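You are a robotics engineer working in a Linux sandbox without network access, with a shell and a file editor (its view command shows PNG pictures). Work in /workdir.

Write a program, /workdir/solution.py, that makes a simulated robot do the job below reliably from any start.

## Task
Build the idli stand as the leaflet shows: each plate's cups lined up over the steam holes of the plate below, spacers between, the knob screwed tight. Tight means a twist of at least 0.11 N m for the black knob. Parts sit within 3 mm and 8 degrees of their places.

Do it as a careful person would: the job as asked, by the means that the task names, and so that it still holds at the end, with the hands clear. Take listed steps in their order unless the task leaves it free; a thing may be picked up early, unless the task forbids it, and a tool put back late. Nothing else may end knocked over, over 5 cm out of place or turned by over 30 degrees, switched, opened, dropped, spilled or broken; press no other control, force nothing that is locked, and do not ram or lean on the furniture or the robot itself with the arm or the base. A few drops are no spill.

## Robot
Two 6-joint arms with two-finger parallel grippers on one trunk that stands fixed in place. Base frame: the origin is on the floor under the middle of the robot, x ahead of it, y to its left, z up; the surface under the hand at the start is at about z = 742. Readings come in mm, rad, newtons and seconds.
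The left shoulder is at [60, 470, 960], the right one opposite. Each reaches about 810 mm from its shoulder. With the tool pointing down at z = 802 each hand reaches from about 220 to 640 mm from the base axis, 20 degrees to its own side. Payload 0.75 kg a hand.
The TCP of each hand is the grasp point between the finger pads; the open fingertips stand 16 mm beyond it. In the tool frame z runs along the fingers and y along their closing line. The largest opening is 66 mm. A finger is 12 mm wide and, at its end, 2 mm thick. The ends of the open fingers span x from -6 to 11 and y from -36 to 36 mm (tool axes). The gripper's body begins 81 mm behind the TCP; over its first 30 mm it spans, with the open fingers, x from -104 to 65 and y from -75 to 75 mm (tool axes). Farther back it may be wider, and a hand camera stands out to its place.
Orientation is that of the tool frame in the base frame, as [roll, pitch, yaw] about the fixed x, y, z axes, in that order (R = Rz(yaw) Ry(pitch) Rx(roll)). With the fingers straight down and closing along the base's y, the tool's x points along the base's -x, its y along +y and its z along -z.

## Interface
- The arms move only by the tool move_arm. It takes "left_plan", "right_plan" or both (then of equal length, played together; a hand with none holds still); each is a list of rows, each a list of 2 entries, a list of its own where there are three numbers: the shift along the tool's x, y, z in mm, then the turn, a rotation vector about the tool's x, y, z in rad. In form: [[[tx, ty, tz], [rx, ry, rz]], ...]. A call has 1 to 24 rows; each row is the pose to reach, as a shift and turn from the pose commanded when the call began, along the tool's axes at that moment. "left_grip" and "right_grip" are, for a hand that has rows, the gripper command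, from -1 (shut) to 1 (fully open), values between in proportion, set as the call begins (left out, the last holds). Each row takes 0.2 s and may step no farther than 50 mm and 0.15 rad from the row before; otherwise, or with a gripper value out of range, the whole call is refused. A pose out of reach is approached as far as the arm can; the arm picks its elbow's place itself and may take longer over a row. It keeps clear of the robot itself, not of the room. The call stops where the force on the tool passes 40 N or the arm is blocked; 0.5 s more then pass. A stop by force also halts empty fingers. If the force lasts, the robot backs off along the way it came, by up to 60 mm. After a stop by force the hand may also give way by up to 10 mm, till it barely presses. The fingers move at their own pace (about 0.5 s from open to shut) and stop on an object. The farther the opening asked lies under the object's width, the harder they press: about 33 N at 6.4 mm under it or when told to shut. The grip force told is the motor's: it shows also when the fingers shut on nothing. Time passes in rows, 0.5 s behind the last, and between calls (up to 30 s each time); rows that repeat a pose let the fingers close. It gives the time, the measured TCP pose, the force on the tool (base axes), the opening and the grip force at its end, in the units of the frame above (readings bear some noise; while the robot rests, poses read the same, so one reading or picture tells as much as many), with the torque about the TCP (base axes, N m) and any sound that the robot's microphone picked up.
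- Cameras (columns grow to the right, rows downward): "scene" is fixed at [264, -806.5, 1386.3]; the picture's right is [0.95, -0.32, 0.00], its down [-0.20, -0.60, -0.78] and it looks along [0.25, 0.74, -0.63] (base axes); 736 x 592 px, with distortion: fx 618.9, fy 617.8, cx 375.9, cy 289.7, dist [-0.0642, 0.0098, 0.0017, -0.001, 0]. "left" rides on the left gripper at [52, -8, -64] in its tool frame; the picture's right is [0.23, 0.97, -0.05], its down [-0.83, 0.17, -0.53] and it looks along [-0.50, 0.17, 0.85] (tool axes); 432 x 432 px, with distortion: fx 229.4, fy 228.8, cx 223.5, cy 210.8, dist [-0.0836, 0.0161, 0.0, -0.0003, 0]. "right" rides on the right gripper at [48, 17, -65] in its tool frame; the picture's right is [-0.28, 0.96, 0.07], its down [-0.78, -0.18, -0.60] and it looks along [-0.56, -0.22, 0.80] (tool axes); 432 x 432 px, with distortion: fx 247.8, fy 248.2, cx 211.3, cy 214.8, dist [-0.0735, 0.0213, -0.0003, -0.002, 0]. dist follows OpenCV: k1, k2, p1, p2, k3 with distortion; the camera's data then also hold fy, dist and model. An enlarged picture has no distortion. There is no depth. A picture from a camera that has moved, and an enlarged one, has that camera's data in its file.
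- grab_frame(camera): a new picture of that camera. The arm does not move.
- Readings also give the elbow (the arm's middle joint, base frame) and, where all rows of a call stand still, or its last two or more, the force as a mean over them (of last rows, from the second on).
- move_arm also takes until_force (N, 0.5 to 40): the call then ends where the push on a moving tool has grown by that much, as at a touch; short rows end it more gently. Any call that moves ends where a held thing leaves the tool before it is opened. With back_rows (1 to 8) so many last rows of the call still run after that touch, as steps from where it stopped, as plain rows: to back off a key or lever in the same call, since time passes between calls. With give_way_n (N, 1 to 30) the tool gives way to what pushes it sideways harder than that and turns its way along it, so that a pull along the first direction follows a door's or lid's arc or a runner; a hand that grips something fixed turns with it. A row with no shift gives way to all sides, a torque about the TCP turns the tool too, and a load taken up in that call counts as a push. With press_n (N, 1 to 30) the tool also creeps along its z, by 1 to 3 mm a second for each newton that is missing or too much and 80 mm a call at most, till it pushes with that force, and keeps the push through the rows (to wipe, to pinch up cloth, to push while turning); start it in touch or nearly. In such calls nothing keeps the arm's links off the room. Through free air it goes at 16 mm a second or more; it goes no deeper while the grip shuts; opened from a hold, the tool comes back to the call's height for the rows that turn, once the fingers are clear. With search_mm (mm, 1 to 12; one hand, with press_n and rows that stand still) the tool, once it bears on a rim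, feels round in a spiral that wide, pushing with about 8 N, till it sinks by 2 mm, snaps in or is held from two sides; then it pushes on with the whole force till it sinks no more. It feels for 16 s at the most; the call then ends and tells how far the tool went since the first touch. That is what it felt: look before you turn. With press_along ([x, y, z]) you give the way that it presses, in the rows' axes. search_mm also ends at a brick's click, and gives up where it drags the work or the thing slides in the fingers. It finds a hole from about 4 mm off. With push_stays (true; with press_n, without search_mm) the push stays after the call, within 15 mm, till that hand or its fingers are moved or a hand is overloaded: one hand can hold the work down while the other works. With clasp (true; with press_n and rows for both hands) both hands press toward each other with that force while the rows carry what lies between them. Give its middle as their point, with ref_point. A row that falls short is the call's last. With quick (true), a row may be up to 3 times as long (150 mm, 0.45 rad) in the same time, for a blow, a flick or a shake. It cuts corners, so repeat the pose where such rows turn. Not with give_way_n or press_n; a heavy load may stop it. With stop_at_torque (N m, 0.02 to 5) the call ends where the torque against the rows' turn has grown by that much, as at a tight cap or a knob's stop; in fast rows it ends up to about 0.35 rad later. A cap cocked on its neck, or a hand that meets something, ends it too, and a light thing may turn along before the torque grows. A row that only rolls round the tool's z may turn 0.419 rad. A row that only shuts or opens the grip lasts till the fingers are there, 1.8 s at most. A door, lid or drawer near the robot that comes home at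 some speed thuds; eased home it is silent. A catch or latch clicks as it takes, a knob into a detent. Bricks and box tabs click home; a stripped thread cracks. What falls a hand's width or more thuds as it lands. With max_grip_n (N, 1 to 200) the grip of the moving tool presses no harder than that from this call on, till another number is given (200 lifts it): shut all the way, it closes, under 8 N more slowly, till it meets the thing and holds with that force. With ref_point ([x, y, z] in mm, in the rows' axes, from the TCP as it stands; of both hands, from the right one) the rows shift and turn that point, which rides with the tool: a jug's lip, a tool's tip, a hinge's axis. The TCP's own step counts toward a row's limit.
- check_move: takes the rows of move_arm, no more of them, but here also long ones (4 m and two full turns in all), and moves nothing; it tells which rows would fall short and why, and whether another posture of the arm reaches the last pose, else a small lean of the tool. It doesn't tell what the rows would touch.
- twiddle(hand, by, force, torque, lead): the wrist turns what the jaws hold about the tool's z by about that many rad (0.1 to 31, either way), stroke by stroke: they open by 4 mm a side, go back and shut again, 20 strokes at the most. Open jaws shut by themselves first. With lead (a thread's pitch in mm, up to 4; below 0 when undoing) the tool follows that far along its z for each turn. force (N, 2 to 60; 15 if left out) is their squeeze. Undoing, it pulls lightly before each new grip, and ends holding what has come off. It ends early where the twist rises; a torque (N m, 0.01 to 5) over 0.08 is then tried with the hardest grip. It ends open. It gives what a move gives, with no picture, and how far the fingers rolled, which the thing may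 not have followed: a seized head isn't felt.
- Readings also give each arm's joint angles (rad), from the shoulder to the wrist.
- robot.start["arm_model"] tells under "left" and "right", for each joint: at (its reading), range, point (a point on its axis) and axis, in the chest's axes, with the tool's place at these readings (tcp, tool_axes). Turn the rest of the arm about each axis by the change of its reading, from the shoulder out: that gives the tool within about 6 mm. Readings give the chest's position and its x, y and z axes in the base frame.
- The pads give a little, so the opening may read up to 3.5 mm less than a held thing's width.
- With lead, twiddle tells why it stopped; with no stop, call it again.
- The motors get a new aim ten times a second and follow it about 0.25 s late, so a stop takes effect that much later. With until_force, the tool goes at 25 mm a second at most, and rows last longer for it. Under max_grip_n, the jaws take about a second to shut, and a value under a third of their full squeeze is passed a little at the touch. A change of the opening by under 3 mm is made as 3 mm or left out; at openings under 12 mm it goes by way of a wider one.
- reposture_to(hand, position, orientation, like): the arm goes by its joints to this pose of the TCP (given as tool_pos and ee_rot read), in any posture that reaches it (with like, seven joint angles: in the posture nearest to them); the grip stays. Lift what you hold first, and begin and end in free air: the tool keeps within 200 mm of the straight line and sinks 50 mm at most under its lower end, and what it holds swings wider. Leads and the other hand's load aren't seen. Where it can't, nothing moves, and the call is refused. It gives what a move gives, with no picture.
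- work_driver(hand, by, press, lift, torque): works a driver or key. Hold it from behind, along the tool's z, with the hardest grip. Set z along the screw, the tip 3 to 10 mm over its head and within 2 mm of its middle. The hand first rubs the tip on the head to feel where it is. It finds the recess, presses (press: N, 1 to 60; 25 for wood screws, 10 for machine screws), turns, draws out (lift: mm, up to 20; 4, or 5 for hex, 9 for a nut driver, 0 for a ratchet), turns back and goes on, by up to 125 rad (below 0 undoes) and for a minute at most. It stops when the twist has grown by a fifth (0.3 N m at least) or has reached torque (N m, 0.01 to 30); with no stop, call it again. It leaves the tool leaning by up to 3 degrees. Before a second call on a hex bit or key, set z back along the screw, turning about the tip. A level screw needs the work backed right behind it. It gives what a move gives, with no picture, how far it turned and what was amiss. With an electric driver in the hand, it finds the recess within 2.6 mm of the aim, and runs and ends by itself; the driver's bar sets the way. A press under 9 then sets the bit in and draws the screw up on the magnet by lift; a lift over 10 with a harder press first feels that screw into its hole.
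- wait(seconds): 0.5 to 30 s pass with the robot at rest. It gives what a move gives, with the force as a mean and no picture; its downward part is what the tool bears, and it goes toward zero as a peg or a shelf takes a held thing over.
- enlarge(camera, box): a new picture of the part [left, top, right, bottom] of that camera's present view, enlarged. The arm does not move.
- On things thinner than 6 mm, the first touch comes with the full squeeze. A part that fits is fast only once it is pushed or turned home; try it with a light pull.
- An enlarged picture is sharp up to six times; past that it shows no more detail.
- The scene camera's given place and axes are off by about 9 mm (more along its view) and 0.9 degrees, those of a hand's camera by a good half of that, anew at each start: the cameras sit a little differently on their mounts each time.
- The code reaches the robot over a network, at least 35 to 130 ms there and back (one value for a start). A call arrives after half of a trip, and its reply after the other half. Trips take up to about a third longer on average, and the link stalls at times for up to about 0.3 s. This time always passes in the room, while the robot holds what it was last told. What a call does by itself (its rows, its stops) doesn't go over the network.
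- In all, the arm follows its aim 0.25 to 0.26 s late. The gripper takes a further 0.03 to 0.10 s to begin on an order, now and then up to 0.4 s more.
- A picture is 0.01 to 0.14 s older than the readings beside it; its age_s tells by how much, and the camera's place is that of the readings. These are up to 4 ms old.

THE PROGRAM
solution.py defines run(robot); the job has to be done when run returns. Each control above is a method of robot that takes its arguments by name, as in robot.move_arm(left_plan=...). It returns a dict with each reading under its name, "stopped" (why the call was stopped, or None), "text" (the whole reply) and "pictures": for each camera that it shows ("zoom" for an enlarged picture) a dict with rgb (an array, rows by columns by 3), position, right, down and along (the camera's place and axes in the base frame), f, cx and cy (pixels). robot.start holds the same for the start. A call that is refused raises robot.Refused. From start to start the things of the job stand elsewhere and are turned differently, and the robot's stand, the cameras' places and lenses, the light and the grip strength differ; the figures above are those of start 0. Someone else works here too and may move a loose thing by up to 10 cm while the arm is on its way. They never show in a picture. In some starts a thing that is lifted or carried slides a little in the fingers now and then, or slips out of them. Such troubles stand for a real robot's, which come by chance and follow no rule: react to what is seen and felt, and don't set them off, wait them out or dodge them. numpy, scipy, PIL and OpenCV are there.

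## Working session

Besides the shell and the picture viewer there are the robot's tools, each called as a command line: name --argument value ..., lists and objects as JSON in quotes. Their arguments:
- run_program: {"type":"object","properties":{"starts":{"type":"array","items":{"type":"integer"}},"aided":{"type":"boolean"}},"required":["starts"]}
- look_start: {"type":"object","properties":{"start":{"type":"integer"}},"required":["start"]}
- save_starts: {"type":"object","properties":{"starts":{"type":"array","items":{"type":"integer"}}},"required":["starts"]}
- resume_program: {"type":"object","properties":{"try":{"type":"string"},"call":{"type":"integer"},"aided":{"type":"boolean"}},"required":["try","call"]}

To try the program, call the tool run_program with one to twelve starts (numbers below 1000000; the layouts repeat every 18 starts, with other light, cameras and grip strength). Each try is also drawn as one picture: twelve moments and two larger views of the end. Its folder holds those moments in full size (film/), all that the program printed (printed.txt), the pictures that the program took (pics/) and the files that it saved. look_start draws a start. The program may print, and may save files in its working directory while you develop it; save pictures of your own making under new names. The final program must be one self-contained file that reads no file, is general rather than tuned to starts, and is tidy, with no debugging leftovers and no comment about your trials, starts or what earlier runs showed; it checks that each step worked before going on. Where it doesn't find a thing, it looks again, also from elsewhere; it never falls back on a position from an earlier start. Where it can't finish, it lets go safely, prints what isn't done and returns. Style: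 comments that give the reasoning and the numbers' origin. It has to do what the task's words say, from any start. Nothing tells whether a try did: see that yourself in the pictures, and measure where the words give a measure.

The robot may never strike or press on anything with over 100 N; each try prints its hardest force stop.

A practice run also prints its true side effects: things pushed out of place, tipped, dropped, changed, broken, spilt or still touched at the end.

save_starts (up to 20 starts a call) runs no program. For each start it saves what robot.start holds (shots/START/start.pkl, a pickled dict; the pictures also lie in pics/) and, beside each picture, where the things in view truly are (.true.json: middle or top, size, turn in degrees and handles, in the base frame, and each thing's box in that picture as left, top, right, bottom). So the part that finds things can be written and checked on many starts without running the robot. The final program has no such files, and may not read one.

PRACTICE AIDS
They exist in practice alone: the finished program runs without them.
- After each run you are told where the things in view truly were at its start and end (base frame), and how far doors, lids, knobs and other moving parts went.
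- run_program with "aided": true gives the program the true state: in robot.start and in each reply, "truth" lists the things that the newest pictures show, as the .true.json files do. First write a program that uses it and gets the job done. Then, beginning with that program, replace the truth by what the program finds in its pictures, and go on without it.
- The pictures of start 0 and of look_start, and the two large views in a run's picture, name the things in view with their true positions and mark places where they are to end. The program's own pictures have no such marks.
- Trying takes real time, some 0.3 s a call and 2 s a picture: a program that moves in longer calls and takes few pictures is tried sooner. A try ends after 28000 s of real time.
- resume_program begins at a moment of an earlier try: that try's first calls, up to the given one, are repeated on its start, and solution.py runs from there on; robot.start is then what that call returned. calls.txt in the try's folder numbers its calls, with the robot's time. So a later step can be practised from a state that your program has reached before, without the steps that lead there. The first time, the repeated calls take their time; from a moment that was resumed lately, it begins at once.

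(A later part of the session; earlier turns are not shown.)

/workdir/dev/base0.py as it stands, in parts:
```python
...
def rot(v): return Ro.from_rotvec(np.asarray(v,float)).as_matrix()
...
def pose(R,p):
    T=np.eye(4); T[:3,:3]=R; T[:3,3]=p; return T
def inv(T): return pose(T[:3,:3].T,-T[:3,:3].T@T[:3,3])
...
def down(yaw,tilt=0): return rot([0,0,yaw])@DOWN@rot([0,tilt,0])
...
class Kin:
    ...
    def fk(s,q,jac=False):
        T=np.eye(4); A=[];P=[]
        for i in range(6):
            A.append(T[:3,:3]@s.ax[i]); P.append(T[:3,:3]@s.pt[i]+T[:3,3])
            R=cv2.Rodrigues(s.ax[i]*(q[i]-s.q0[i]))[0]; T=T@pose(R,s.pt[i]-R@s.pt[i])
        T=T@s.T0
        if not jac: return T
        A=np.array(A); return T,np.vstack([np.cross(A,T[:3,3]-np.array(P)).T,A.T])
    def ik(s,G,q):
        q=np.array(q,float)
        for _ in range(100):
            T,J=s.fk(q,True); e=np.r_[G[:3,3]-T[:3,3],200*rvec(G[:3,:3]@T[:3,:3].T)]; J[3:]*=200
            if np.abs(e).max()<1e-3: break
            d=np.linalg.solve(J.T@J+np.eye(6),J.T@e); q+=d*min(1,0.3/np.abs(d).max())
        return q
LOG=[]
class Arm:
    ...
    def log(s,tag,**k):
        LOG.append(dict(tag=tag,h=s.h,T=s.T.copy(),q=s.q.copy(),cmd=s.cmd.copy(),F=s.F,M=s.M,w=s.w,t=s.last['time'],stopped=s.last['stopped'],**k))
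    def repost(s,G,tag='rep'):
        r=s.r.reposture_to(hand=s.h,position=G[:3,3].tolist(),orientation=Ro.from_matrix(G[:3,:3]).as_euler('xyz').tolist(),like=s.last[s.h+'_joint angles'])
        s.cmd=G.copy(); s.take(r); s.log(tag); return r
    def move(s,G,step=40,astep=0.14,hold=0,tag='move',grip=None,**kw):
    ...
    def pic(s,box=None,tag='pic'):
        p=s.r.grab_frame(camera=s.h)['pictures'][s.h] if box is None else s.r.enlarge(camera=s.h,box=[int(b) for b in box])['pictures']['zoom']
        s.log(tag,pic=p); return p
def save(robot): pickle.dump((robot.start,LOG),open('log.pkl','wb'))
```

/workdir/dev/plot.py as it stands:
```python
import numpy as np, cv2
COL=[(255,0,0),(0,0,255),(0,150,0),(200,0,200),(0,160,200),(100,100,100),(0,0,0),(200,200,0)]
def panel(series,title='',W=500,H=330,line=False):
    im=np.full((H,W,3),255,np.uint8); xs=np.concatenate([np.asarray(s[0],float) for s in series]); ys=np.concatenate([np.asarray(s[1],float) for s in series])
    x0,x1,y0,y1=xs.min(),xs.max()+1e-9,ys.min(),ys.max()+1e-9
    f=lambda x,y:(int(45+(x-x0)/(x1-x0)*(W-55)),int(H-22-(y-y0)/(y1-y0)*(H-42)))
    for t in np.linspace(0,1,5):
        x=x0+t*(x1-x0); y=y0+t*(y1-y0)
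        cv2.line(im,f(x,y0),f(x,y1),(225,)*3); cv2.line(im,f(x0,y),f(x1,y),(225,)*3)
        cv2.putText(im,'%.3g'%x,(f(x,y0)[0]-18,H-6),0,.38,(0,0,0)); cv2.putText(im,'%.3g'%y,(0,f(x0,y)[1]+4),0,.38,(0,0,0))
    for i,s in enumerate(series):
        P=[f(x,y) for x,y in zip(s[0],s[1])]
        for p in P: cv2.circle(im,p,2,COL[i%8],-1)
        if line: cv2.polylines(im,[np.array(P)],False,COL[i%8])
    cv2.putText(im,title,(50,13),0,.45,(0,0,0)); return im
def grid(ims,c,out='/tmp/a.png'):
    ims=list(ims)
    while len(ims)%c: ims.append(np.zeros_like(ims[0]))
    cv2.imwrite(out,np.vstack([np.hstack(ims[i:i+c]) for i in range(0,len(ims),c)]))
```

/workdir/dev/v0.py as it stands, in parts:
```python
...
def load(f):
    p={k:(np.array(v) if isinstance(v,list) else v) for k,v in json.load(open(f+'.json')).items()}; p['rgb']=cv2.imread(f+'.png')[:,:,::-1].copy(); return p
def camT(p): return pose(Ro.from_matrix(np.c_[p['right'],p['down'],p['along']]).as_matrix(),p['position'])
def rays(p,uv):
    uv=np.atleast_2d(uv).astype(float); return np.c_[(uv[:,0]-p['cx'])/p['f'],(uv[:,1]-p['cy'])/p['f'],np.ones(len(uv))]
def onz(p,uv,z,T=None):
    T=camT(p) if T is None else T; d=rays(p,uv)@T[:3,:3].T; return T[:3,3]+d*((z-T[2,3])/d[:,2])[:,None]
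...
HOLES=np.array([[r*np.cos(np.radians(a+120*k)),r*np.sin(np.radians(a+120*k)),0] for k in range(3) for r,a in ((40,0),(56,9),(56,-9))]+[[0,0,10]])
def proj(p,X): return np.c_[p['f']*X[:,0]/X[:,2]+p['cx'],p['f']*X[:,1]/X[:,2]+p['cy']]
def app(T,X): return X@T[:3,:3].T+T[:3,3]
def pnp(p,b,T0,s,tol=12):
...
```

View /tmp/a.png

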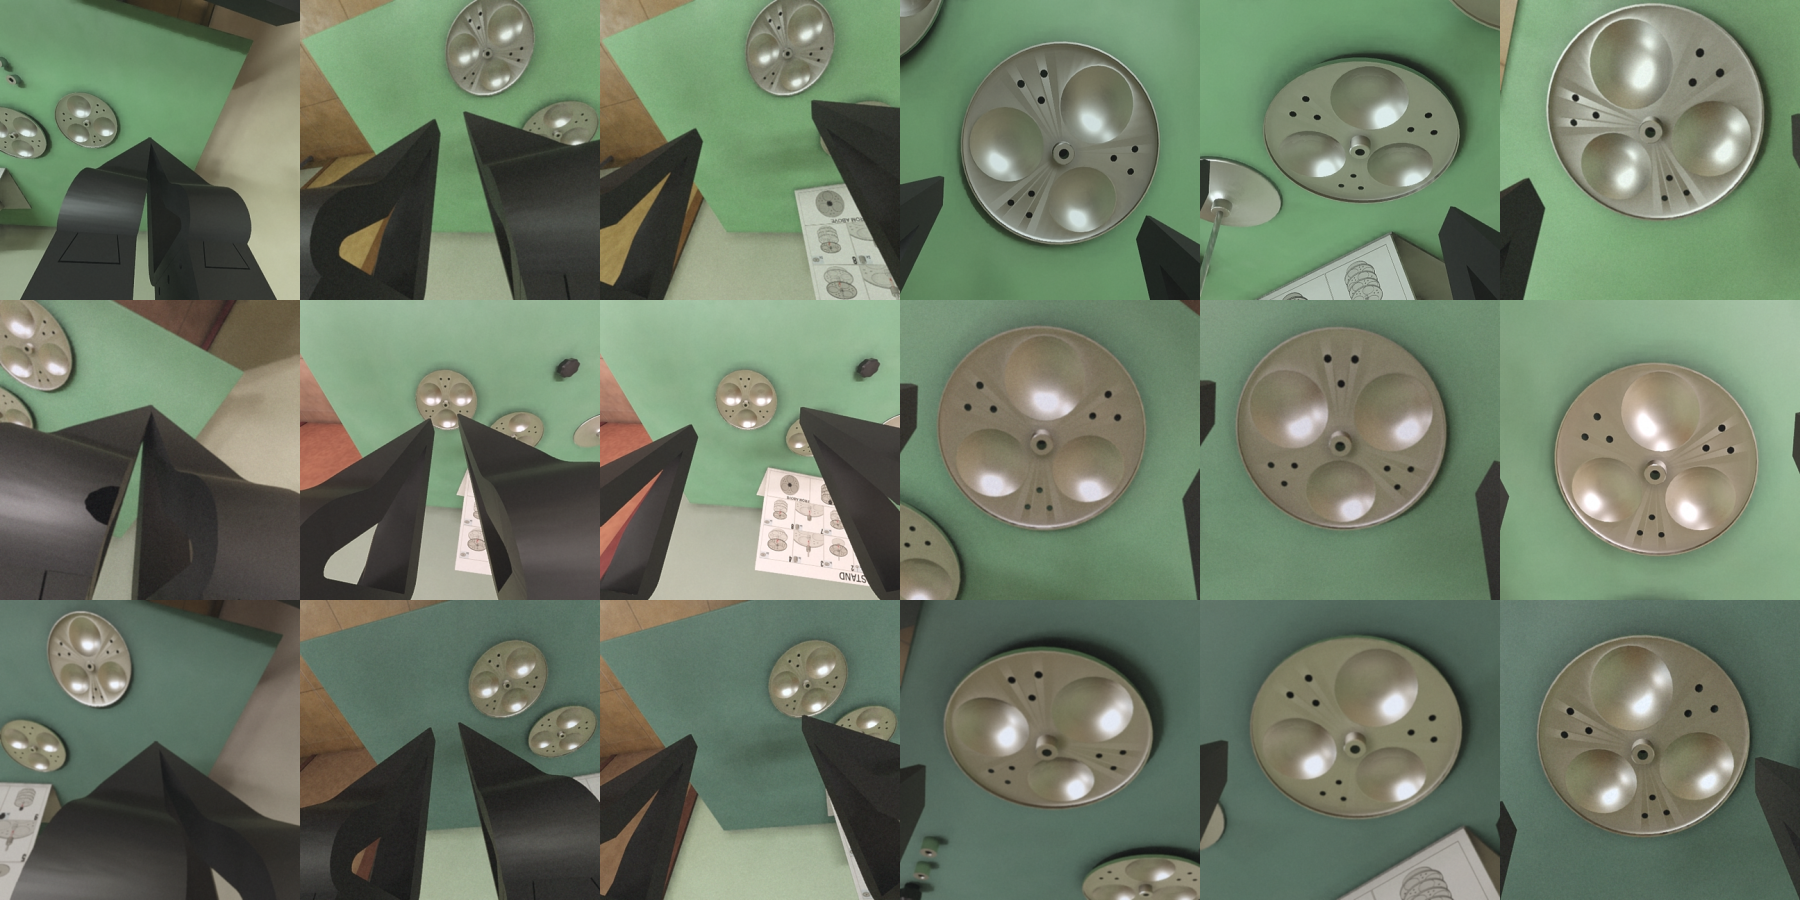

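```bash
cd /workdir/dev && cat > cal0.py <<'EOF'
from v0 import *
import itertools
def blobs2(rgb,d):
    g=cv2.GaussianBlur(rgb[:,:,0].astype(np.float32),(0,0),0.7)+5; k=int(d*2.6)|1
    bg=cv2.morphologyEx(g,cv2.MORPH_CLOSE,cv2.getStructuringElement(cv2.MORPH_ELLIPSE,(k,k)))
    D=1-g/bg; n,lab,st,c=cv2.connectedComponentsWithStats((D>0.33).astype(np.uint8)); out=[]
    for i in range(1,n):
        if 0.15*d*d<st[i,4]<6*d*d and st[i,4]>0.6*st[i,2]*st[i,3] and 0.4<st[i,2]/st[i,3]<2.5:
            m=cv2.dilate((lab==i).astype(np.uint8),np.ones((3,3),np.uint8))>0; w=np.clip(D-0.2,0,0.2)*m; y,x=np.nonzero(m)
            out.append([(x*w[m]).sum()/w.sum(),(y*w[m]).sum()/w.sum(),st[i,4]])
    return np.array(out)
def detect(p,c,s):
    C=camT(p); d=4.6*p['f']/np.linalg.norm(c-C[:3,3]); b=blobs2(p['rgb'],d)
    if len(b)<6: return None
    P=onz(p,b[:,:2],c[2]); best=(None,0,9)
    for t in itertools.combinations(range(len(b)),3):
        Q=P[list(t)]; L=np.linalg.norm(Q-np.roll(Q,1,0),axis=1)
        if L.min()<13 or L.max()>21: continue
        for i in range(3):
            u=Q.mean(0)-Q[i]; u/=np.linalg.norm(u); cc=Q[i]-38*u
            if np.linalg.norm(P-cc,axis=1).min()>22: continue
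            W=pose(rot([0,0,np.arctan2(u[1],u[0])]),cc)
            r=pnp(p,b,inv(C)@W,s,tol=1.6*d)
            if r[1]>best[1]: best=r
    if best[1]<7: return None
    u=proj(p,app(best[0],HOLES*s)); D=np.linalg.norm(u[:,None]-b[None,:,:2],axis=2); ok=D.min(1)<0.7
    return best[0],np.nonzero(ok)[0],b[D.argmin(1)[ok],:2],best[2]
if __name__=='__main__':
  out={}
  for s in (0,7,14):
    st,L=pickle.load(open(f'../runs/005_start{s}/log.pkl','rb')); sc=st['truth'][0]['size'][2]/139; O=[]
    for l in L:
        if l['tag']!='cal': continue
        r=detect(l['pic'],l['c'],sc)
        if r is None: continue
        p=dict(l['pic']); del p['rgb']; O.append(dict(l,pic=p,Tp=r[0],ids=r[1],uv=r[2],e=r[3]))
    print(s,len(O),np.median([o['e'] for o in O]),np.mean([len(o['ids']) for o in O])); del st['pictures']; out[s]=(st,O)
  pickle.dump(out,open('cal.pkl','wb'))
EOF
python3 cal0.py
cat > cal1.py <<'EOF'
from v0 import *
import sys
data=pickle.load(open('cal.pkl','rb'))
def rotb(v):
    return Ro.from_rotvec(v).as_matrix()
def fkb(k,Q):
    n=len(Q); R=np.tile(np.eye(3),(n,1,1)); t=np.zeros((n,3)); A=[];P=[]
    for i in range(6):
        A.append(R@k.ax[i]); P.append(R@k.pt[i]+t)
        Ri=rotb(np.outer(Q[:,i]-k.q0[i],k.ax[i])); t=t+np.einsum('nij,nj->ni',R,k.pt[i]-Ri@k.pt[i]); R=R@Ri
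    T=np.tile(np.eye(4),(n,1,1)); T[:,:3,:3]=R; T[:,:3,3]=t
    return T@k.T0,np.stack(A,1),np.stack(P,1)
def grav(k,Q):
    T,A,P=fkb(k,Q); g=np.array([0,0,-9.81e-3])
    hand=T[:,:3,3]+T[:,:3,:3]@np.array([-10,0,-115.])
    M=[(1,0.8,0.35*P[:,1]+0.65*P[:,2]),(2,0.75,0.4*P[:,2]+0.6*P[:,4]),(5,0.8,hand)]
    tau=np.zeros_like(Q)
    for j in range(6):
        for l,m,c in M:
            if l>=j: tau[:,j]+=(np.cross(c-P[:,j],m*g)*A[:,j]).sum(1)
    return tau
def setup(s,h):
    st,O=data[s]; O=[o for o in O if o['h']==h]; k=Kin(st,h); sc=st['truth'][0]['size'][2]/139
    Xs=[inv(o['T'])@camT(o['pic']) for o in O]; X=pose(Ro.from_matrix([x[:3,:3] for x in Xs]).mean().as_matrix(),np.mean([x[:3,3] for x in Xs],0))
    Q=np.array([(k.ik(o['T'],o['q'])+k.ik(camT(o['pic'])@inv(X),o['q']))/2 for o in O]); Qc=np.array([k.ik(o['cmd'],o['q']) for o in O])
    keys=sorted(set(tuple(o['c']) for o in O)); W={}; vi=[];pi=[];M=[];U=[];F=[]
    for i,o in enumerate(O):
        j=keys.index(tuple(o['c'])); w=camT(o['pic'])@o['Tp']; yaw=np.arctan2(w[1,0],w[0,0]); W.setdefault(j,np.r_[o['c'][:2],yaw])
        n=round((yaw-W[j][2])/(2*np.pi/3)); o['j']=j; o['Tp2']=o['Tp']@pose(rot([0,0,-n*2*np.pi/3]),[0,0,0])
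        M.append(HOLES[o['ids']]@rot([0,0,n*2*np.pi/3]).T); U.append(rays(o['pic'],o['uv'])[:,:2]); vi+=[i]*len(o['ids']); pi+=[j]*len(o['ids'])
    return O,k,X,Q,Qc,W,np.array(vi),np.array(pi),np.vstack(M),np.vstack(U),sc
if __name__=='__main__':
 for mode in ('off','sag','sag+bl','sag+bl+fr','sag+bl+gain'):
  print(mode)
  for s in data:
   for h in ('left','right'):
    O,k,X,Q,Qc,W,vi,pi,M,U,sc=setup(s,h); tau=grav(k,Q); W0=np.array([W[j] for j in sorted(W)]); z0=O[0]['c'][2]+0.5
    E=Qc-Q; E=(E-E.mean(0))/E.std(0)
    def f(x):
        q=Q+x[:6]
        if 'sag' in mode: q=q+tau*x[20:26]
        if 'bl' in mode: q=q+np.tanh(tau/0.05)*x[26:32]
        if 'fr' in mode: q=q+E*x[32:38]
        if 'gain' in mode: q=q+(Q-Q.mean(0))*x[32:38]
        C=fkb(k,q)[0]@pose(rot(x[6:9])@X[:3,:3],X[:3,3]+x[9:12]); w=W0+x[14:20].reshape(2,3)
        P=np.einsum('nij,nj->ni',rotb(np.outer(w[pi,2],[0,0,1])),M*(sc+x[12]))+np.c_[w[pi,:2],np.full(len(pi),z0+x[13])]
        Y=np.einsum('nji,nj->ni',C[vi,:3,:3],P-C[vi,:3,3])
        return np.r_[(Y[:,:2]-U*Y[:,2:]).ravel(),0.3*x/sig]
    sig=np.r_[[.05]*6,[.02]*3,[6]*3,.02,.5,.5,.5,1,.5,.5,1,[.03]*6,[.01]*6,[.02]*6]
    r=least_squares(f,np.zeros(38),x_scale=sig); x=r.x
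    o=f'{s} {h} rms {np.sqrt((r.fun[:-38]**2).mean()):.2f}'
    if mode not in ('off',):
        I=lambda v:np.round(v*1000).astype(int)
        o+=f' off {I(x[:6])} cam {I(x[6:9])} {np.round(x[9:12],1)} ds {x[12]:.3f} dz {x[13]:.1f} sag {np.round(x[21:26]*1000,1)} bl {I(x[29:32])} x {np.round(x[32:]*1000,1)}'
    print(o)
EOF
python3 cal1.py
```

```text
0 88 0.03767339385794244 10.0
7 88 0.03384291222667361 10.0
14 88 0.034419641591411504 10.0
off
0 left rms 0.12
0 right rms 0.10
7 left rms 0.11
7 right rms 0.12
14 left rms 0.11
14 right rms 0.22
sag
0 left rms 0.12 off [ 13  -1  -5 -14 -21   2] cam [ 8 -3  1] [  3.6  -3.4 -14.4] ds 0.013 dz 1.3 sag [-0.2  0.8  6.8 -1.   7.4] bl [0 0 0] x [0. 0. 0. 0. 0. 0.]
0 right rms 0.10 off [ 19  10  -8 -57  18  -9] cam [-2 -7 -1] [-1.6 -1.9 -2. ] ds 0.021 dz -0.2 sag [-0.3 -0.1 -5.3 -2.6 -3.6] bl [0 0 0] x [0. 0. 0. 0. 0. 0.]
7 left rms 0.10 off [-2  3 -2  1  0 26] cam [ -1 -17  -7] [-3.3  5.4 -0.9] ds 0.016 dz -0.2 sag [-0.1  0.5 -4.5 -2.3  5.4] bl [0 0 0] x [0. 0. 0. 0. 0. 0.]
7 right rms 0.12 off [ 28   2   8 -75  -2 -23] cam [ 0 -8 -5] [-6.3  0.1  6.9] ds 0.022 dz -0.6 sag [ 0.2 -1.3 -5.5 -2.8 -5.1] bl [0 0 0] x [0. 0. 0. 0. 0. 0.]
14 left rms 0.12 off [  1   4 -11   8  -8  13] cam [-4 -9 -1] [-6.1 -0.7  5.1] ds 0.015 dz 0.8 sag [ 0.   0.7  2.5 -2.1  0.3] bl [0 0 0] x [0. 0. 0. 0. 0. 0.]
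14 right rms 0.19 off [ 20  -7  -3 -36 -25 -22] cam [ 4  6 -3] [ 2.3  0.1 -0.9] ds 0.014 dz 1.2 sag [ 0.5  2.   8.1 -4.4 -6.9] bl [0 0 0] x [0. 0. 0. 0. 0. 0.]
sag+bl
0 left rms 0.12 off [ 13  -1  -5 -14 -21   2] cam [ 8 -3  1] [  3.5  -3.4 -14.2] ds 0.013 dz 1.3 sag [-0.3  1.   8.  -1.7  4.3] bl [ 0  0 10] x [0. 0. 0. 0. 0. 0.]
0 right rms 0.10 off [ 19  10  -9 -57  18  -9] cam [-2 -7 -1] [-1.4 -1.9 -2.3] ds 0.022 dz -0.1 sag [-0.3  0.  -6.5 -5.2 -2.2] bl [ 0  0 -5] x [0. 0. 0. 0. 0. 0.]
7 left rms 0.10 off [-2  2  0  1  0 27] cam [ -1 -17  -7] [-3.5  5.4 -0.6] ds 0.015 dz -0.1 sag [-0.   0.1 -5.7 -3.2  1.8] bl [0 0 4] x [0. 0. 0. 0. 0. 0.]
7 right rms 0.11 off [ 28   2   7 -76  -2 -22] cam [ 0 -9 -4] [-6.1  0.1  6.5] ds 0.023 dz -0.4 sag [ 0.3 -0.9 -7.4 -5.9 -2.6] bl [ 0  0 -6] x [0. 0. 0. 0. 0. 0.]
14 left rms 0.12 off [ 1  3 -9  8 -8 13] cam [-4 -8 -1] [-6.2 -0.7  5.2] ds 0.014 dz 0.8 sag [ 0.1  0.3  1.3 -3.  -0.9] bl [ 0  0 -2] x [0. 0. 0. 0. 0. 0.]
14 right rms 0.19 off [ 20  -7  -4 -35 -25 -22] cam [ 5  5 -3] [ 2.3  0.1 -0.7] ds 0.014 dz 1.1 sag [ 0.5  2.6 10.7  0.7 -0.5] bl [ 0 -1 -1] x [0. 0. 0. 0. 0. 0.]
sag+bl+fr
0 left rms 0.12 off [ 13  -1  -6 -14 -21   2] cam [ 8 -3  1] [  2.6  -3.  -11.3] ds 0.003 dz 1.0 sag [-0.3  1.3  8.2 -1.8  5.3] bl [ 0  0 12] x [0.1 0.3 0.2 0.  0.1 0.4]
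0 right rms 0.10 off [ 19  10  -8 -57  18  -9] cam [-2 -7 -1] [-1.7 -2.  -1.4] ds 0.019 dz -0.2 sag [-0.3 -0.4 -6.1 -3.8 -3.3] bl [ 0  0 -7] x [ 0.1  0.  -0.   0.1  0.1  0. ]
7 left rms 0.10 off [-2  2  0  1 -1 26] cam [ -1 -16  -6] [-3.8  5.4 -0.2] ds 0.013 dz -0.1 sag [-0.   0.  -5.4 -3.7  1.7] bl [0 0 4] x [0.  0.  0.1 0.1 0.1 0.1]
7 right rms 0.11 off [ 28   3   6 -76  -2 -22] cam [ 0 -9 -4] [-5.9  0.1  6.2] ds 0.024 dz -0.4 sag [ 0.2 -0.8 -7.5 -6.  -1.5] bl [ 0  0 -3] x [-0.  -0.1 -0.1  0.  -0.1  0.2]
14 left rms 0.11 off [ 1  3 -9  8 -8 13] cam [-4 -8 -1] [-6.9 -0.5  7. ] ds 0.007 dz 0.7 sag [ 0.1  0.2  1.4 -2.5 -1. ] bl [ 0  0 -2] x [0.  0.2 0.2 0.1 0.2 0.1]
14 right rms 0.17 off [ 20  -8  -2 -36 -25 -18] cam [ 4  5 -3] [ 2.7  0.5 -1.3] ds 0.016 dz 1.2 sag [ 0.5  2.2  9.6  0.9 -0.5] bl [ 0 -1 -1] x [-0.1  0.2  0.6 -0.1  0.5 -0.5]
sag+bl+gain
0 left rms 0.12 off [ 13   8  11 -14 -23   0] cam [ 8 -5  2] [  3.3  -3.2 -11.6] ds 0.006 dz 0.7 sag [-2.4 -0.8 15.7  6.4  3.6] bl [0 0 8] x [ 2.   7.6 -5.8  1.4 -0.4  0.1]
0 right rms 0.10 off [ 19  -2 -13 -57  20  -9] cam [-2 -7 -1] [-1.3 -1.8 -2. ] ds 0.024 dz 0.0 sag [ 2.   0.1 -8.4 -7.  -0.3] bl [ 0  0 -1] x [ 1.  -9.1  4.  -0.3  0.9  0.4]
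7 left rms 0.10 off [-2 -8  6  1  1 26] cam [ -1 -17  -7] [-3.3  5.4 -1.1] ds 0.018 dz -0.0 sag [ 1.3 -1.7 -6.   0.3  2.7] bl [0 0 6] x [ 1.2 -4.3  1.5  0.5  2.4  0.5]
7 right rms 0.10 off [ 28  -8  -7 -75   0 -21] cam [ 0 -8 -4] [-5.9  0.2  6.5] ds 0.024 dz -0.1 sag [  2.7   0.6 -18.7 -17.8  -0.8] bl [ 0  0 -2] x [ -2.7 -12.8   3.9  -5.9  -3.1   0.9]
14 left rms 0.11 off [  1   7   8   8 -12  12] cam [ -4 -10  -1] [-6.4 -0.5  5.7] ds 0.010 dz 0.3 sag [-1.2 -2.3 13.8  8.7  1.6] bl [0 0 4] x [ 0.8  4.5 -3.7  6.8  4.7  0.7]
14 right rms 0.17 off [ 19   5   5 -35 -25 -19] cam [ 5  5 -3] [2.4 0.5 0.2] ds 0.010 dz 0.7 sag [-1.5  1.1  5.9 -0.9  4.4] bl [ 0  0 10] x [ 2.5  1.8 -8.7 -4.  -7.3  1.1]
```

```bash
cd /workdir/dev && cat > cal2.py <<'EOF'
from cal1 import *
for mode in ('','f','f+c','f+g','f+L'):
  print(mode)
  for s in data:
   for h in ('left','right'):
    O,k,X,Q,Qc,W,vi,pi,M,U,sc=setup(s,h); W0=np.array([W[j] for j in sorted(W)]); z0=O[0]['c'][2]+0.5
    rr=np.linalg.norm(M[:,:2],axis=1); E=Qc-Q; E=(E-E.mean(0))/E.std(0)
    def f(x):
        q=Q+x[:6]+E*x[29:35]; M2=M.copy(); U2=U
        if 'f' in mode: U2=U2*(1+x[20])
        if 'c' in mode: U2=U2+x[21:23]
        if 'g' in mode: M2[rr>50]*=1+x[23]; M2[rr<1,2]+=x[24]
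        T,A,Pt=fkb(k,q)
        if 'L' in mode: T[:,:3,3]+=(Pt[:,2]-Pt[:,1])*x[25]+(Pt[:,4]-Pt[:,2])*x[26]+np.r_[x[27:29],0]
        C=T@pose(rot(x[6:9])@X[:3,:3],X[:3,3]+x[9:12]); w=W0+x[14:20].reshape(2,3)
        P=np.einsum('nij,nj->ni',rotb(np.outer(w[pi,2],[0,0,1])),M2*(sc+x[12]))+np.c_[w[pi,:2],np.full(len(pi),z0+x[13])]
        Y=np.einsum('nji,nj->ni',C[vi,:3,:3],P-C[vi,:3,3])
        return np.r_[((Y[:,:2]/Y[:,2:]-U2)*230/(1+x[20])).ravel(),0.3*x/sig]
    sig=np.r_[[.05]*6,[.02]*3,[6]*3,.03,10,10,10,1,10,10,1,.03,.03,.03,.01,1,.01,.01,.1,.1,[.002]*6]
    r=least_squares(f,np.zeros(len(sig)),x_scale=sig); x=r.x; sd=np.sqrt(np.diag(np.linalg.inv(r.jac.T@r.jac)))*0.3
    I=lambda v:np.round(v*1000).astype(int)
    print(f'{s} {h[0]} {np.sqrt((r.fun[:-len(sig)]**2).mean()):.3f} off {I(x[:6])} cam {I(x[6:9])} {np.round(x[9:12],1)} ds {x[12]:.3f} dz {x[13]:.1f} xy {np.round(x[[14,15,17,18]],1)} fc {I(x[20:23])} g {x[23:25]} L {I(x[25:27])}')
  print(sd)
EOF
python3 cal2.py
```

```text
0 l 0.089 off [ 12  -4  -4 -14 -21   2] cam [ 9 -1  1] [  3.1  -3.2 -15.1] ds 0.012 dz 3.0 xy [ 4.6 -2.   3.4 -2. ] fc [65  0  0] g [ 0. -0.] L [0 0]
0 r 0.077 off [ 17   6  -7 -57  18 -10] cam [-2 -7 -1] [-1.4 -2.  -1.5] ds 0.022 dz -0.3 xy [-2.2 -2.2 -2.2 -1.8] fc [50  0  0] g [-0. -0.] L [0 0]
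7 l 0.087 off [-2  1  1  1 -1 26] cam [ -1 -17  -6] [-3.6  5.5  0.1] ds 0.015 dz -0.7 xy [-0.7  0.1 -0.1  0.2] fc [63  0  0] g [-0. -0.] L [0 0]
7 r 0.093 off [ 25   6   4 -75  -3 -21] cam [ 0 -9 -4] [-5.6  0.2  7.2] ds 0.026 dz -2.4 xy [-1.8 -2.  -2.3 -1.8] fc [71  0  0] g [0. 0.] L [0 0]
14 l 0.093 off [  1   5 -10   8  -9  14] cam [-4 -8 -1] [-6.1 -0.7  4.8] ds 0.016 dz 0.5 xy [ 3.7 -1.9  3.1 -2.2] fc [72  0  0] g [ 0. -0.] L [0 0]
14 r 0.142 off [ 18   3  -1 -36 -28 -19] cam [ 6  7 -3] [ 2.5  0.8 -2. ] ds 0.018 dz -0.2 xy [4.7 1.1 3.8 1.6] fc [153   0   0] g [ 0. -0.] L [0 0]
[0.014 0.001 0.001 0.    0.001 0.018 0.001 0.001 0.018 0.597 1.074 0.898 0.003 0.356 2.31  4.851 0.015 4.162 6.756 0.015 0.028 0.03  0.03  0.01  1.    0.01  0.01  0.1   0.1   0.    0.    0.    0.
 0.    0.   ]
f
0 l 0.093 off [ 12  -4  -4 -14 -21   3] cam [9 0 1] [  3.2  -3.3 -15.3] ds 0.007 dz 3.0 xy [ 4.6 -2.   3.4 -2. ] fc [-6  0  0] g [-0. -0.] L [0 0]
0 r 0.080 off [ 17   6  -7 -56  18 -10] cam [-3 -7 -1] [-1.4 -2.  -1.4] ds 0.018 dz -0.3 xy [-2.2 -2.2 -2.1 -1.8] fc [-4  0  0] g [0. 0.] L [0 0]
7 l 0.092 off [-2  1  1  1 -1 26] cam [ -1 -16  -7] [-3.6  5.5  0.1] ds 0.013 dz -0.7 xy [-0.7  0.1 -0.1  0.2] fc [-3  0  0] g [ 0. -0.] L [0 0]
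7 r 0.099 off [ 25   6   4 -76  -3 -21] cam [  0 -10  -4] [-5.7  0.2  7.1] ds 0.027 dz -2.5 xy [-1.8 -2.  -2.3 -1.8] fc [2 0 0] g [-0. -0.] L [0 0]
14 l 0.100 off [  1   5 -10   8  -9  14] cam [-4 -7 -1] [-6.1 -0.7  4.9] ds 0.013 dz 0.5 xy [ 3.7 -1.9  3.1 -2.2] fc [-3  0  0] g [-0.  0.] L [0 0]
14 r 0.163 off [ 18   3  -1 -36 -28 -19] cam [ 6  7 -3] [ 2.8  0.9 -2.6] ds 0.017 dz -0.2 xy [4.7 1.1 3.8 1.6] fc [-3  0  0] g [-0. -0.] L [0 0]
[0.014 0.001 0.001 0.    0.001 0.018 0.001 0.001 0.018 0.65  1.074 1.117 0.003 0.309 2.309 4.85  0.015 4.161 6.756 0.015 0.004 0.03  0.03  0.01  1.    0.01  0.01  0.1   0.1   0.    0.    0.    0.
 0.    0.   ]
f+c
0 l 0.093 off [ 12  -4  -4 -14 -20   3] cam [ 8 -3  1] [  3.3  -3.3 -15.4] ds 0.003 dz 3.0 xy [ 4.6 -2.   3.3 -2. ] fc [-11   0  -4] g [-0. -0.] L [0 0]
0 r 0.079 off [ 17   6  -7 -57  18 -10] cam [-4 -3 -1] [-1.5 -2.  -1.4] ds 0.025 dz -0.2 xy [-2.2 -2.2 -2.1 -1.8] fc [3 0 5] g [0. 0.] L [0 0]
7 l 0.092 off [-2  1  1  1 -1 26] cam [  1 -15  -6] [-3.7  5.5  0.2] ds 0.016 dz -0.7 xy [-0.7  0.1 -0.1  0.2] fc [0 1 2] g [-0. -0.] L [0 0]
7 r 0.098 off [ 26   6   4 -76  -3 -21] cam [-1 -5 -4] [-5.8  0.2  7.2] ds 0.036 dz -2.5 xy [-1.8 -2.  -2.3 -1.8] fc [11  0  6] g [ 0. -0.] L [0 0]
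14 l 0.100 off [  1   5 -10   8  -9  13] cam [-3 -9 -1] [-6.1 -0.7  4.8] ds 0.011 dz 0.5 xy [ 3.7 -1.9  3.1 -2.2] fc [-5  1 -2] g [-0.  0.] L [0 0]
14 r 0.163 off [ 18   3  -1 -36 -28 -19] cam [ 7  6 -3] [ 2.9  0.9 -2.8] ds 0.017 dz -0.2 xy [4.7 1.1 3.8 1.6] fc [-4  0 -1] g [-0. -0.] L [0 0]
[0.014 0.001 0.001 0.    0.001 0.018 0.002 0.003 0.018 0.714 1.078 1.259 0.003 0.309 2.309 4.85  0.015 4.161 6.756 0.015 0.005 0.002 0.003 0.01  1.    0.01  0.01  0.1   0.1   0.    0.    0.    0.
 0.    0.   ]
f+g
0 l 0.093 off [ 12  -4  -4 -14 -21   3] cam [9 0 1] [  3.2  -3.3 -15.3] ds 0.007 dz 3.0 xy [ 4.6 -2.   3.4 -2. ] fc [-6  0  0] g [0.    0.002] L [0 0]
0 r 0.080 off [ 17   6  -7 -56  18 -10] cam [-3 -7 -1] [-1.5 -2.  -1.4] ds 0.017 dz -0.3 xy [-2.2 -2.2 -2.1 -1.8] fc [-4  0  0] g [0.    0.053] L [0 0]
7 l 0.092 off [-2  1  1  1 -1 26] cam [ -1 -16  -7] [-3.6  5.5  0.1] ds 0.012 dz -0.7 xy [-0.7  0.1 -0.1  0.2] fc [-3  0  0] g [0.   0.02] L [0 0]
7 r 0.099 off [ 25   6   4 -76  -3 -21] cam [ 0 -9 -4] [-5.7  0.2  7.1] ds 0.027 dz -2.5 xy [-1.8 -2.  -2.3 -1.8] fc [2 0 0] g [0.    0.048] L [0 0]
14 l 0.100 off [  1   5 -10   8  -9  14] cam [-4 -7 -1] [-6.1 -0.7  4.9] ds 0.013 dz 0.5 xy [ 3.7 -1.9  3.1 -2.2] fc [-3  0  0] g [0.    0.012] L [0 0]
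14 r 0.163 off [ 18   3  -1 -36 -28 -19] cam [ 6  7 -3] [ 2.8  0.9 -2.6] ds 0.017 dz -0.2 xy [4.7 1.1 3.8 1.6] fc [-3  0  0] g [ 0.    -0.014] L [0 0]
[0.014 0.001 0.001 0.    0.001 0.018 0.001 0.001 0.018 0.651 1.074 1.13  0.003 0.309 2.309 4.85  0.015 4.161 6.756 0.015 0.004 0.03  0.03  0.001 0.152 0.01  0.01  0.1   0.1   0.    0.    0.    0.
 0.    0.   ]
f+L
0 l 0.092 off [ 12  -3  -4 -14 -20   3] cam [9 0 1] [  3.1  -3.3 -15.1] ds 0.007 dz 2.7 xy [ 4.6 -1.9  3.2 -1.9] fc [-6  0  0] g [-0.  0.] L [-1  1]
0 r 0.080 off [ 17   6  -7 -56  18 -10] cam [-3 -7 -1] [-1.4 -2.  -1.3] ds 0.018 dz -0.4 xy [-2.1 -2.1 -2.  -1.7] fc [-4  0  0] g [-0.  0.] L [0 0]
7 l 0.092 off [-2  1  1  1 -1 26] cam [ -1 -16  -7] [-3.6  5.5  0. ] ds 0.012 dz -0.6 xy [-0.7  0.2 -0.2  0.2] fc [-3  0  0] g [0. 0.] L [0 0]
7 r 0.099 off [ 25   6   4 -75  -3 -22] cam [  0 -10  -4] [-5.8  0.2  7.1] ds 0.025 dz -2.5 xy [-2.3 -2.  -3.  -2.1] fc [2 0 0] g [-0.  0.] L [-2 -1]
14 l 0.100 off [  1   5 -10   8  -9  14] cam [-4 -7 -1] [-6.2 -0.6  4.5] ds 0.012 dz 1.1 xy [ 3.1 -1.5  2.  -1.5] fc [-3  0  0] g [-0. -0.] L [-2 -2]
14 r 0.163 off [ 18   3  -1 -36 -28 -19] cam [ 6  7 -3] [ 2.7  0.9 -2.9] ds 0.015 dz 0.2 xy [4.  0.8 2.8 1. ] fc [-3  0  0] g [-0.  0.] L [-2 -2]
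[0.014 0.001 0.001 0.    0.001 0.018 0.001 0.001 0.018 0.746 1.078 1.383 0.007 1.374 3.108 4.95  0.015 5.071 6.987 0.015 0.004 0.03  0.03  0.01  1.    0.006 0.006 0.1   0.1   0.    0.    0.    0.
 0.    0.   ]
```

```bash
cd /workdir
cat > dev/e4.py <<'EOF'
def run(robot):
    rng=np.random.default_rng(1)
    tr=robot.start['truth']; zt=tr[0]['foot_top_z'][0]
    A={h:Arm(robot,h) for h in ('left','right')}
    for h,sg in (('left',1),('right',-1)): A[h].repost(pose(down(0),[330,sg*400,zt+270]))
    for h,sg in (('left',1),('right',-1)):
        a=A[h]; sh=np.array([60,sg*470.])
        p=robot.start['pictures'][h]; T0=pose(Ro.from_euler('xyz',robot.start[h+'_ee_rot']).as_matrix(),robot.start[h+'_tool_pos'])
        X=inv(T0)@pose(np.c_[p['right'],p['down'],p['along']],p['position'])
        def zoom(c,rad,mar,tag):
            x=(inv(a.T@X)@np.r_[c,1])[:3]; u=np.array([p['cx'],p['cy']])+p['f']*x[:2]/x[2]; r=p['f']*(rad/x[2]+mar)
            a.pic(np.clip(np.r_[u-r,u+r],0,432),tag=tag); LOG[-1]['c']=c
        for x,y,yaw in ((260,400,0),(440,380,0),(420,170,-.4),(260,130,0)):
            a.move(pose(down(sg*yaw),[x,sg*y,1020]),step=25,hold=1); a.pic([0,0,432,432],tag='survey')
        a.move(pose(down(sg*0.3,-0.3),[480,sg*470,zt+200]),step=25,hold=1)
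        a.move(pose(down(sg*0.3,0.3),[480,sg*470,zt+100]),step=25,hold=1)
        for g in (-0.5,0.2,1):
            a.move(a.cmd,grip=g,hold=3); a.pic([0,0,432,432],tag='fingers')
            for y in (-1,1): zoom((a.T@[0,y*a.w/2,12,1])[:3],20,0,'tip'); LOG[-1]['side']=y
        a.move(pose(down(0),[400,sg*400,zt+200]),step=25,hold=1)
        near=lambda n:sorted([np.array(t['centre']) for t in tr if t['name']==n],key=lambda c:np.linalg.norm(c[:2]-sh))
        for c,rad,N,tag,dd in [(near('idli plate')[0],75,8,'cal',(170,290)),(near('idli plate')[1],75,5,'cal',(170,290)),(near('idli stand foot')[0],80,3,'foot',(200,300)),(near('steel spacer')[0],20,2,'spacer',(200,300)),(near('black knob')[0],25,2,'knob',(200,300))]:
            az=np.arctan2(*(c[:2]-sh)[::-1]); n=0
            for it in range(1500):
                yaw=az+rng.uniform(-1.5,1.5); tilt=rng.uniform(-0.55,0.55); R=down(yaw,tilt); d=rng.uniform(*dd)
                G=pose(R,c-R@(X[:3,3]+d*(X[:3,2]-0.2*X[:3,1])))
                if G[2,3]<zt+180 or G[0,3]<270 or G[0,3]>570: continue
                q=a.k.ik(G,a.k.q0)
                if np.abs(a.k.fk(q)-G).max()>0.1 or (q<a.k.lim[:,0]+.25).any() or (q>a.k.lim[:,1]-.15).any(): continue
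                a.move(G,step=25,astep=0.1,hold=1)
                zoom(c,rad,0.1,tag); n+=1
                if n>=N: break
        a.move(pose(down(0),[330,sg*400,zt+270]))
    save(robot)
EOF
cat dev/base0.py dev/e4.py > solution.py
```

```text
(no output)
```

run_program --starts '[0,1,2,9,13,15]' --aided true

```text
start 0: the program crashed; ended at 189 s after 131 calls; force stops 0; side effects: none; picture: runs/006_start0/film.png
truly, at the start (base frame, mm): idli stand foot middle [493.0, -49.0, 808.0], turned -9.0 degrees; idli plate middle [507.0, 101.0, 752.0], turned -77.0 degrees; steel spacer middle [344.0, 114.0, 750.0], turned 44.0 degrees; idli plate middle [509.0, -240.0, 752.0], turned -27.0 degrees; steel spacer middle [372.0, 131.0, 750.0], turned 6.0 degrees; idli plate middle [439.0, 274.0, 752.0], turned -4.0 degrees; steel spacer middle [266.0, -149.0, 750.0], turned -101.0 degrees; idli plate middle [328.0, -366.0, 752.0], turned -75.0 degrees; black knob middle [295.0, -5.0, 755.0], turned -92.0 degrees; leaflet middle [761.0, -154.0, 876.0], turned -82.0 degrees
truly, at the end (base frame, mm): idli stand foot middle [493.0, -49.0, 808.0], turned -9.0 degrees; idli plate middle [507.0, 101.0, 752.0], turned -77.0 degrees; steel spacer middle [344.0, 114.0, 750.0], turned 44.0 degrees; idli plate middle [509.0, -240.0, 752.0], turned -27.0 degrees; steel spacer middle [372.0, 131.0, 750.0], turned 6.0 degrees; idli plate middle [439.0, 274.0, 752.0], turned -4.0 degrees; steel spacer middle [266.0, -149.0, 750.0], turned -101.0 degrees; idli plate middle [328.0, -366.0, 752.0], turned -75.0 degrees; black knob middle [295.0, -5.0, 755.0], turned -92.0 degrees
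Traceback (most recent call last):
  File "solution.py", line 91, in run
    zoom(c,rad,0.1,tag); n+=1
    ~~~~^^^^^^^^^^^^^^^
  File "solution.py", line 72, in zoom
    a.pic(np.clip(np.r_[u-r,u+r],0,432),tag=tag); LOG[-1]['c']=c
    ~~~~~^^^^^^^^^^^^^^^^^^^^^^^^^^^^^^^^^^^^^^^
  File "solution.py", line 58, in pic
    p=s.r.grab_frame(camera=s.h)['pictures'][s.h] if box is None else s.r.enlarge(camera=s.h,box=[int(b) for b in box])['pictures']['zoom']
                                                                      ~~~~~~~~~~~^^^^^^^^^^^^^^^^^^^^^^^^^^^^^^^^^^^^^^
Refused: the box must be [left, top, right, bottom]

start 1: the program ran to its end; ended at 171 s after 127 calls; force stops 0; side effects: none; picture: runs/006_start1/film.png
truly, at the start (base frame, mm): idli stand foot middle [556.0, -162.0, 817.0], turned -109.0 degrees; idli plate middle [554.0, 50.0, 759.0], turned -79.0 degrees; steel spacer middle [335.0, 21.0, 756.0], turned -54.0 degrees; idli plate middle [504.0, -367.0, 759.0], turned -19.0 degrees; steel spacer middle [285.0, -114.0, 756.0], turned -52.0 degrees; idli plate middle [415.0, 170.0, 759.0], turned 7.0 degrees; steel spacer middle [372.0, -341.0, 756.0], turned -81.0 degrees; idli plate middle [307.0, -450.0, 759.0], turned -76.0 degrees; black knob middle [319.0, -288.0, 762.0], turned 18.0 degrees; leaflet middle [743.0, -171.0, 874.0], turned -99.0 degrees
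truly, at the end (base frame, mm): idli stand foot middle [556.0, -162.0, 817.0], turned -109.0 degrees; idli plate middle [554.0, 50.0, 759.0], turned -79.0 degrees; steel spacer middle [335.0, 21.0, 756.0], turned -54.0 degrees; idli plate middle [504.0, -367.0, 759.0], turned -19.0 degrees; steel spacer middle [285.0, -114.0, 756.0], turned -52.0 degrees; idli plate middle [415.0, 170.0, 759.0], turned 7.0 degrees; steel spacer middle [372.0, -341.0, 756.0], turned -81.0 degrees; idli plate middle [307.0, -450.0, 759.0], turned -76.0 degrees; black knob middle [319.0, -288.0, 762.0], turned 18.0 degrees

start 2: the program ran to its end; ended at 196 s after 133 calls; force stops 0; side effects: none; picture: runs/006_start2/film.png
truly, at the start (base frame, mm): idli stand foot middle [434.0, 27.0, 805.0], turned -97.0 degrees; idli plate middle [502.0, 210.0, 748.0], turned -94.0 degrees; steel spacer middle [346.0, 157.0, 746.0], turned 97.0 degrees; idli plate middle [465.0, -170.0, 748.0], turned -27.0 degrees; steel spacer middle [278.0, 67.0, 746.0], turned -84.0 degrees; idli plate middle [363.0, 339.0, 748.0], turned -14.0 degrees; steel spacer middle [332.0, -162.0, 746.0], turned -104.0 degrees; idli plate middle [366.0, -333.0, 748.0], turned -74.0 degrees; black knob middle [320.0, -83.0, 751.0], turned 75.0 degrees
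truly, at the end (base frame, mm): idli stand foot middle [434.0, 27.0, 805.0], turned -97.0 degrees; idli plate middle [502.0, 210.0, 748.0], turned -94.0 degrees; steel spacer middle [346.0, 157.0, 746.0], turned 97.0 degrees; idli plate middle [465.0, -170.0, 748.0], turned -27.0 degrees; steel spacer middle [278.0, 67.0, 746.0], turned -84.0 degrees; idli plate middle [363.0, 339.0, 748.0], turned -14.0 degrees; steel spacer middle [332.0, -162.0, 746.0], turned -104.0 degrees; idli plate middle [366.0, -333.0, 748.0], turned -74.0 degrees; black knob middle [320.0, -83.0, 751.0], turned 75.0 degrees

start 9: the program ran to its end; ended at 178 s after 132 calls; force stops 0; side effects: none; picture: runs/006_start9/film.png
truly, at the start (base frame, mm): idli stand foot middle [481.0, -43.0, 803.0], turned -109.0 degrees; idli plate middle [548.0, 136.0, 745.0], turned -69.0 degrees; steel spacer middle [315.0, 46.0, 743.0], turned -135.0 degrees; idli plate middle [542.0, -238.0, 745.0], turned -54.0 degrees; steel spacer middle [337.0, -93.0, 743.0], turned -156.0 degrees; idli plate middle [379.0, 219.0, 745.0], turned 6.0 degrees; steel spacer middle [320.0, -175.0, 743.0], turned -70.0 degrees; idli plate middle [399.0, -334.0, 745.0], turned -79.0 degrees; black knob middle [394.0, -127.0, 748.0], turned 140.0 degrees
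truly, at the end (base frame, mm): idli stand foot middle [481.0, -43.0, 803.0], turned -109.0 degrees; idli plate middle [548.0, 136.0, 745.0], turned -69.0 degrees; steel spacer middle [315.0, 46.0, 743.0], turned -135.0 degrees; idli plate middle [542.0, -238.0, 745.0], turned -54.0 degrees; steel spacer middle [337.0, -93.0, 743.0], turned -156.0 degrees; idli plate middle [379.0, 219.0, 745.0], turned 6.0 degrees; steel spacer middle [320.0, -175.0, 743.0], turned -70.0 degrees; idli plate middle [399.0, -334.0, 745.0], turned -79.0 degrees; black knob middle [394.0, -127.0, 748.0], turned 140.0 degrees

start 13: the program ran to its end; ended at 168 s after 132 calls; force stops 0; side effects: none; picture: runs/006_start13/film.png
truly, at the start (base frame, mm): idli stand foot middle [511.0, -93.0, 805.0], turned -97.0 degrees; idli plate middle [566.0, 124.0, 749.0], turned -77.0 degrees; steel spacer middle [477.0, -7.0, 747.0], turned -76.0 degrees; idli plate middle [509.0, -305.0, 749.0], turned -59.0 degrees; steel spacer middle [443.0, 17.0, 747.0], turned -176.0 degrees; idli plate middle [369.0, 189.0, 749.0], turned -7.0 degrees; steel spacer middle [370.0, -261.0, 747.0], turned -58.0 degrees; idli plate middle [378.0, -397.0, 749.0], turned -79.0 degrees; black knob middle [323.0, -115.0, 752.0], turned 161.0 degrees
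truly, at the end (base frame, mm): idli stand foot middle [511.0, -93.0, 805.0], turned -97.0 degrees; idli plate middle [566.0, 124.0, 749.0], turned -77.0 degrees; steel spacer middle [477.0, -7.0, 747.0], turned -76.0 degrees; idli plate middle [509.0, -305.0, 749.0], turned -59.0 degrees; steel spacer middle [443.0, 17.0, 747.0], turned -176.0 degrees; idli plate middle [369.0, 189.0, 749.0], turned -7.0 degrees; steel spacer middle [370.0, -261.0, 747.0], turned -58.0 degrees; idli plate middle [378.0, -397.0, 749.0], turned -79.0 degrees; black knob middle [323.0, -115.0, 752.0], turned 161.0 degrees

start 15: the program ran to its end; ended at 182 s after 133 calls; force stops 0; side effects: none; picture: runs/006_start15/film.png
truly, at the start (base frame, mm): idli stand foot middle [599.0, -34.0, 811.0], turned -76.0 degrees; idli plate middle [522.0, 186.0, 756.0], turned -70.0 degrees; steel spacer middle [449.0, 86.0, 754.0], turned 59.0 degrees; idli plate middle [566.0, -253.0, 756.0], turned -68.0 degrees; steel spacer middle [359.0, -28.0, 754.0], turned -121.0 degrees; idli plate middle [352.0, 206.0, 756.0], turned 26.0 degrees; steel spacer middle [423.0, -109.0, 754.0], turned -104.0 degrees; idli plate middle [397.0, -348.0, 756.0], turned -70.0 degrees; black knob middle [359.0, -127.0, 759.0], turned 159.0 degrees
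truly, at the end (base frame, mm): idli stand foot middle [599.0, -34.0, 811.0], turned -76.0 degrees; idli plate middle [522.0, 186.0, 756.0], turned -70.0 degrees; steel spacer middle [449.0, 86.0, 754.0], turned 59.0 degrees; idli plate middle [566.0, -253.0, 756.0], turned -68.0 degrees; steel spacer middle [359.0, -28.0, 754.0], turned -121.0 degrees; idli plate middle [352.0, 206.0, 756.0], turned 26.0 degrees; steel spacer middle [423.0, -109.0, 754.0], turned -104.0 degrees; idli plate middle [397.0, -348.0, 756.0], turned -70.0 degrees; black knob middle [359.0, -127.0, 759.0], turned 159.0 degrees
```

```bash
cd /workdir/dev; tail -5 ../runs/006_start0/calls.txt; python3 -c "
from base0 import *
from plot import *
ims=[]
for s in (1,9,13):
    st,L=pickle.load(open(f'../runs/006_start{s}/log.pkl','rb'))
    g=lambda t:[l['pic']['rgb'] for l in L if l['tag']==t]
    T=g('tip'); 
    ims+=[cv2.resize(i[:,:,::-1],(260,260),interpolation=cv2.INTER_AREA) for i in [T[0],T[4],T[5],T[6],T[10],T[11],g('survey')[3]]+g('foot')[::2][:3]+g('spacer')[::2]+g('knob')[-1:]+g('survey')[6:7]]]
    print(len(ims),max(np.linalg.norm(l['T'][:3,3]-l['cmd'][:3,3]) for l in L),[l['w'] for l in L if l['tag']=='fingers'])
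grid(ims,7)
"
```

```text
126 176.6 s enlarge
127 182.0 s move_arm
128 182.1 s enlarge
129 187.5 s move_arm
130 188.5 s move_arm  File "<string>", line 9
    ims+=[cv2.resize(i[:,:,::-1],(260,260),interpolation=cv2.INTER_AREA) for i in [T[0],T[4],T[5],T[6],T[10],T[11],g('survey')[3]]+g('foot')[::2][:3]+g('spacer')[::2]+g('knob')[-1:]+g('survey')[6:7]]]
                                                                                                                                                                                                       ^
SyntaxError: unmatched ']'
```

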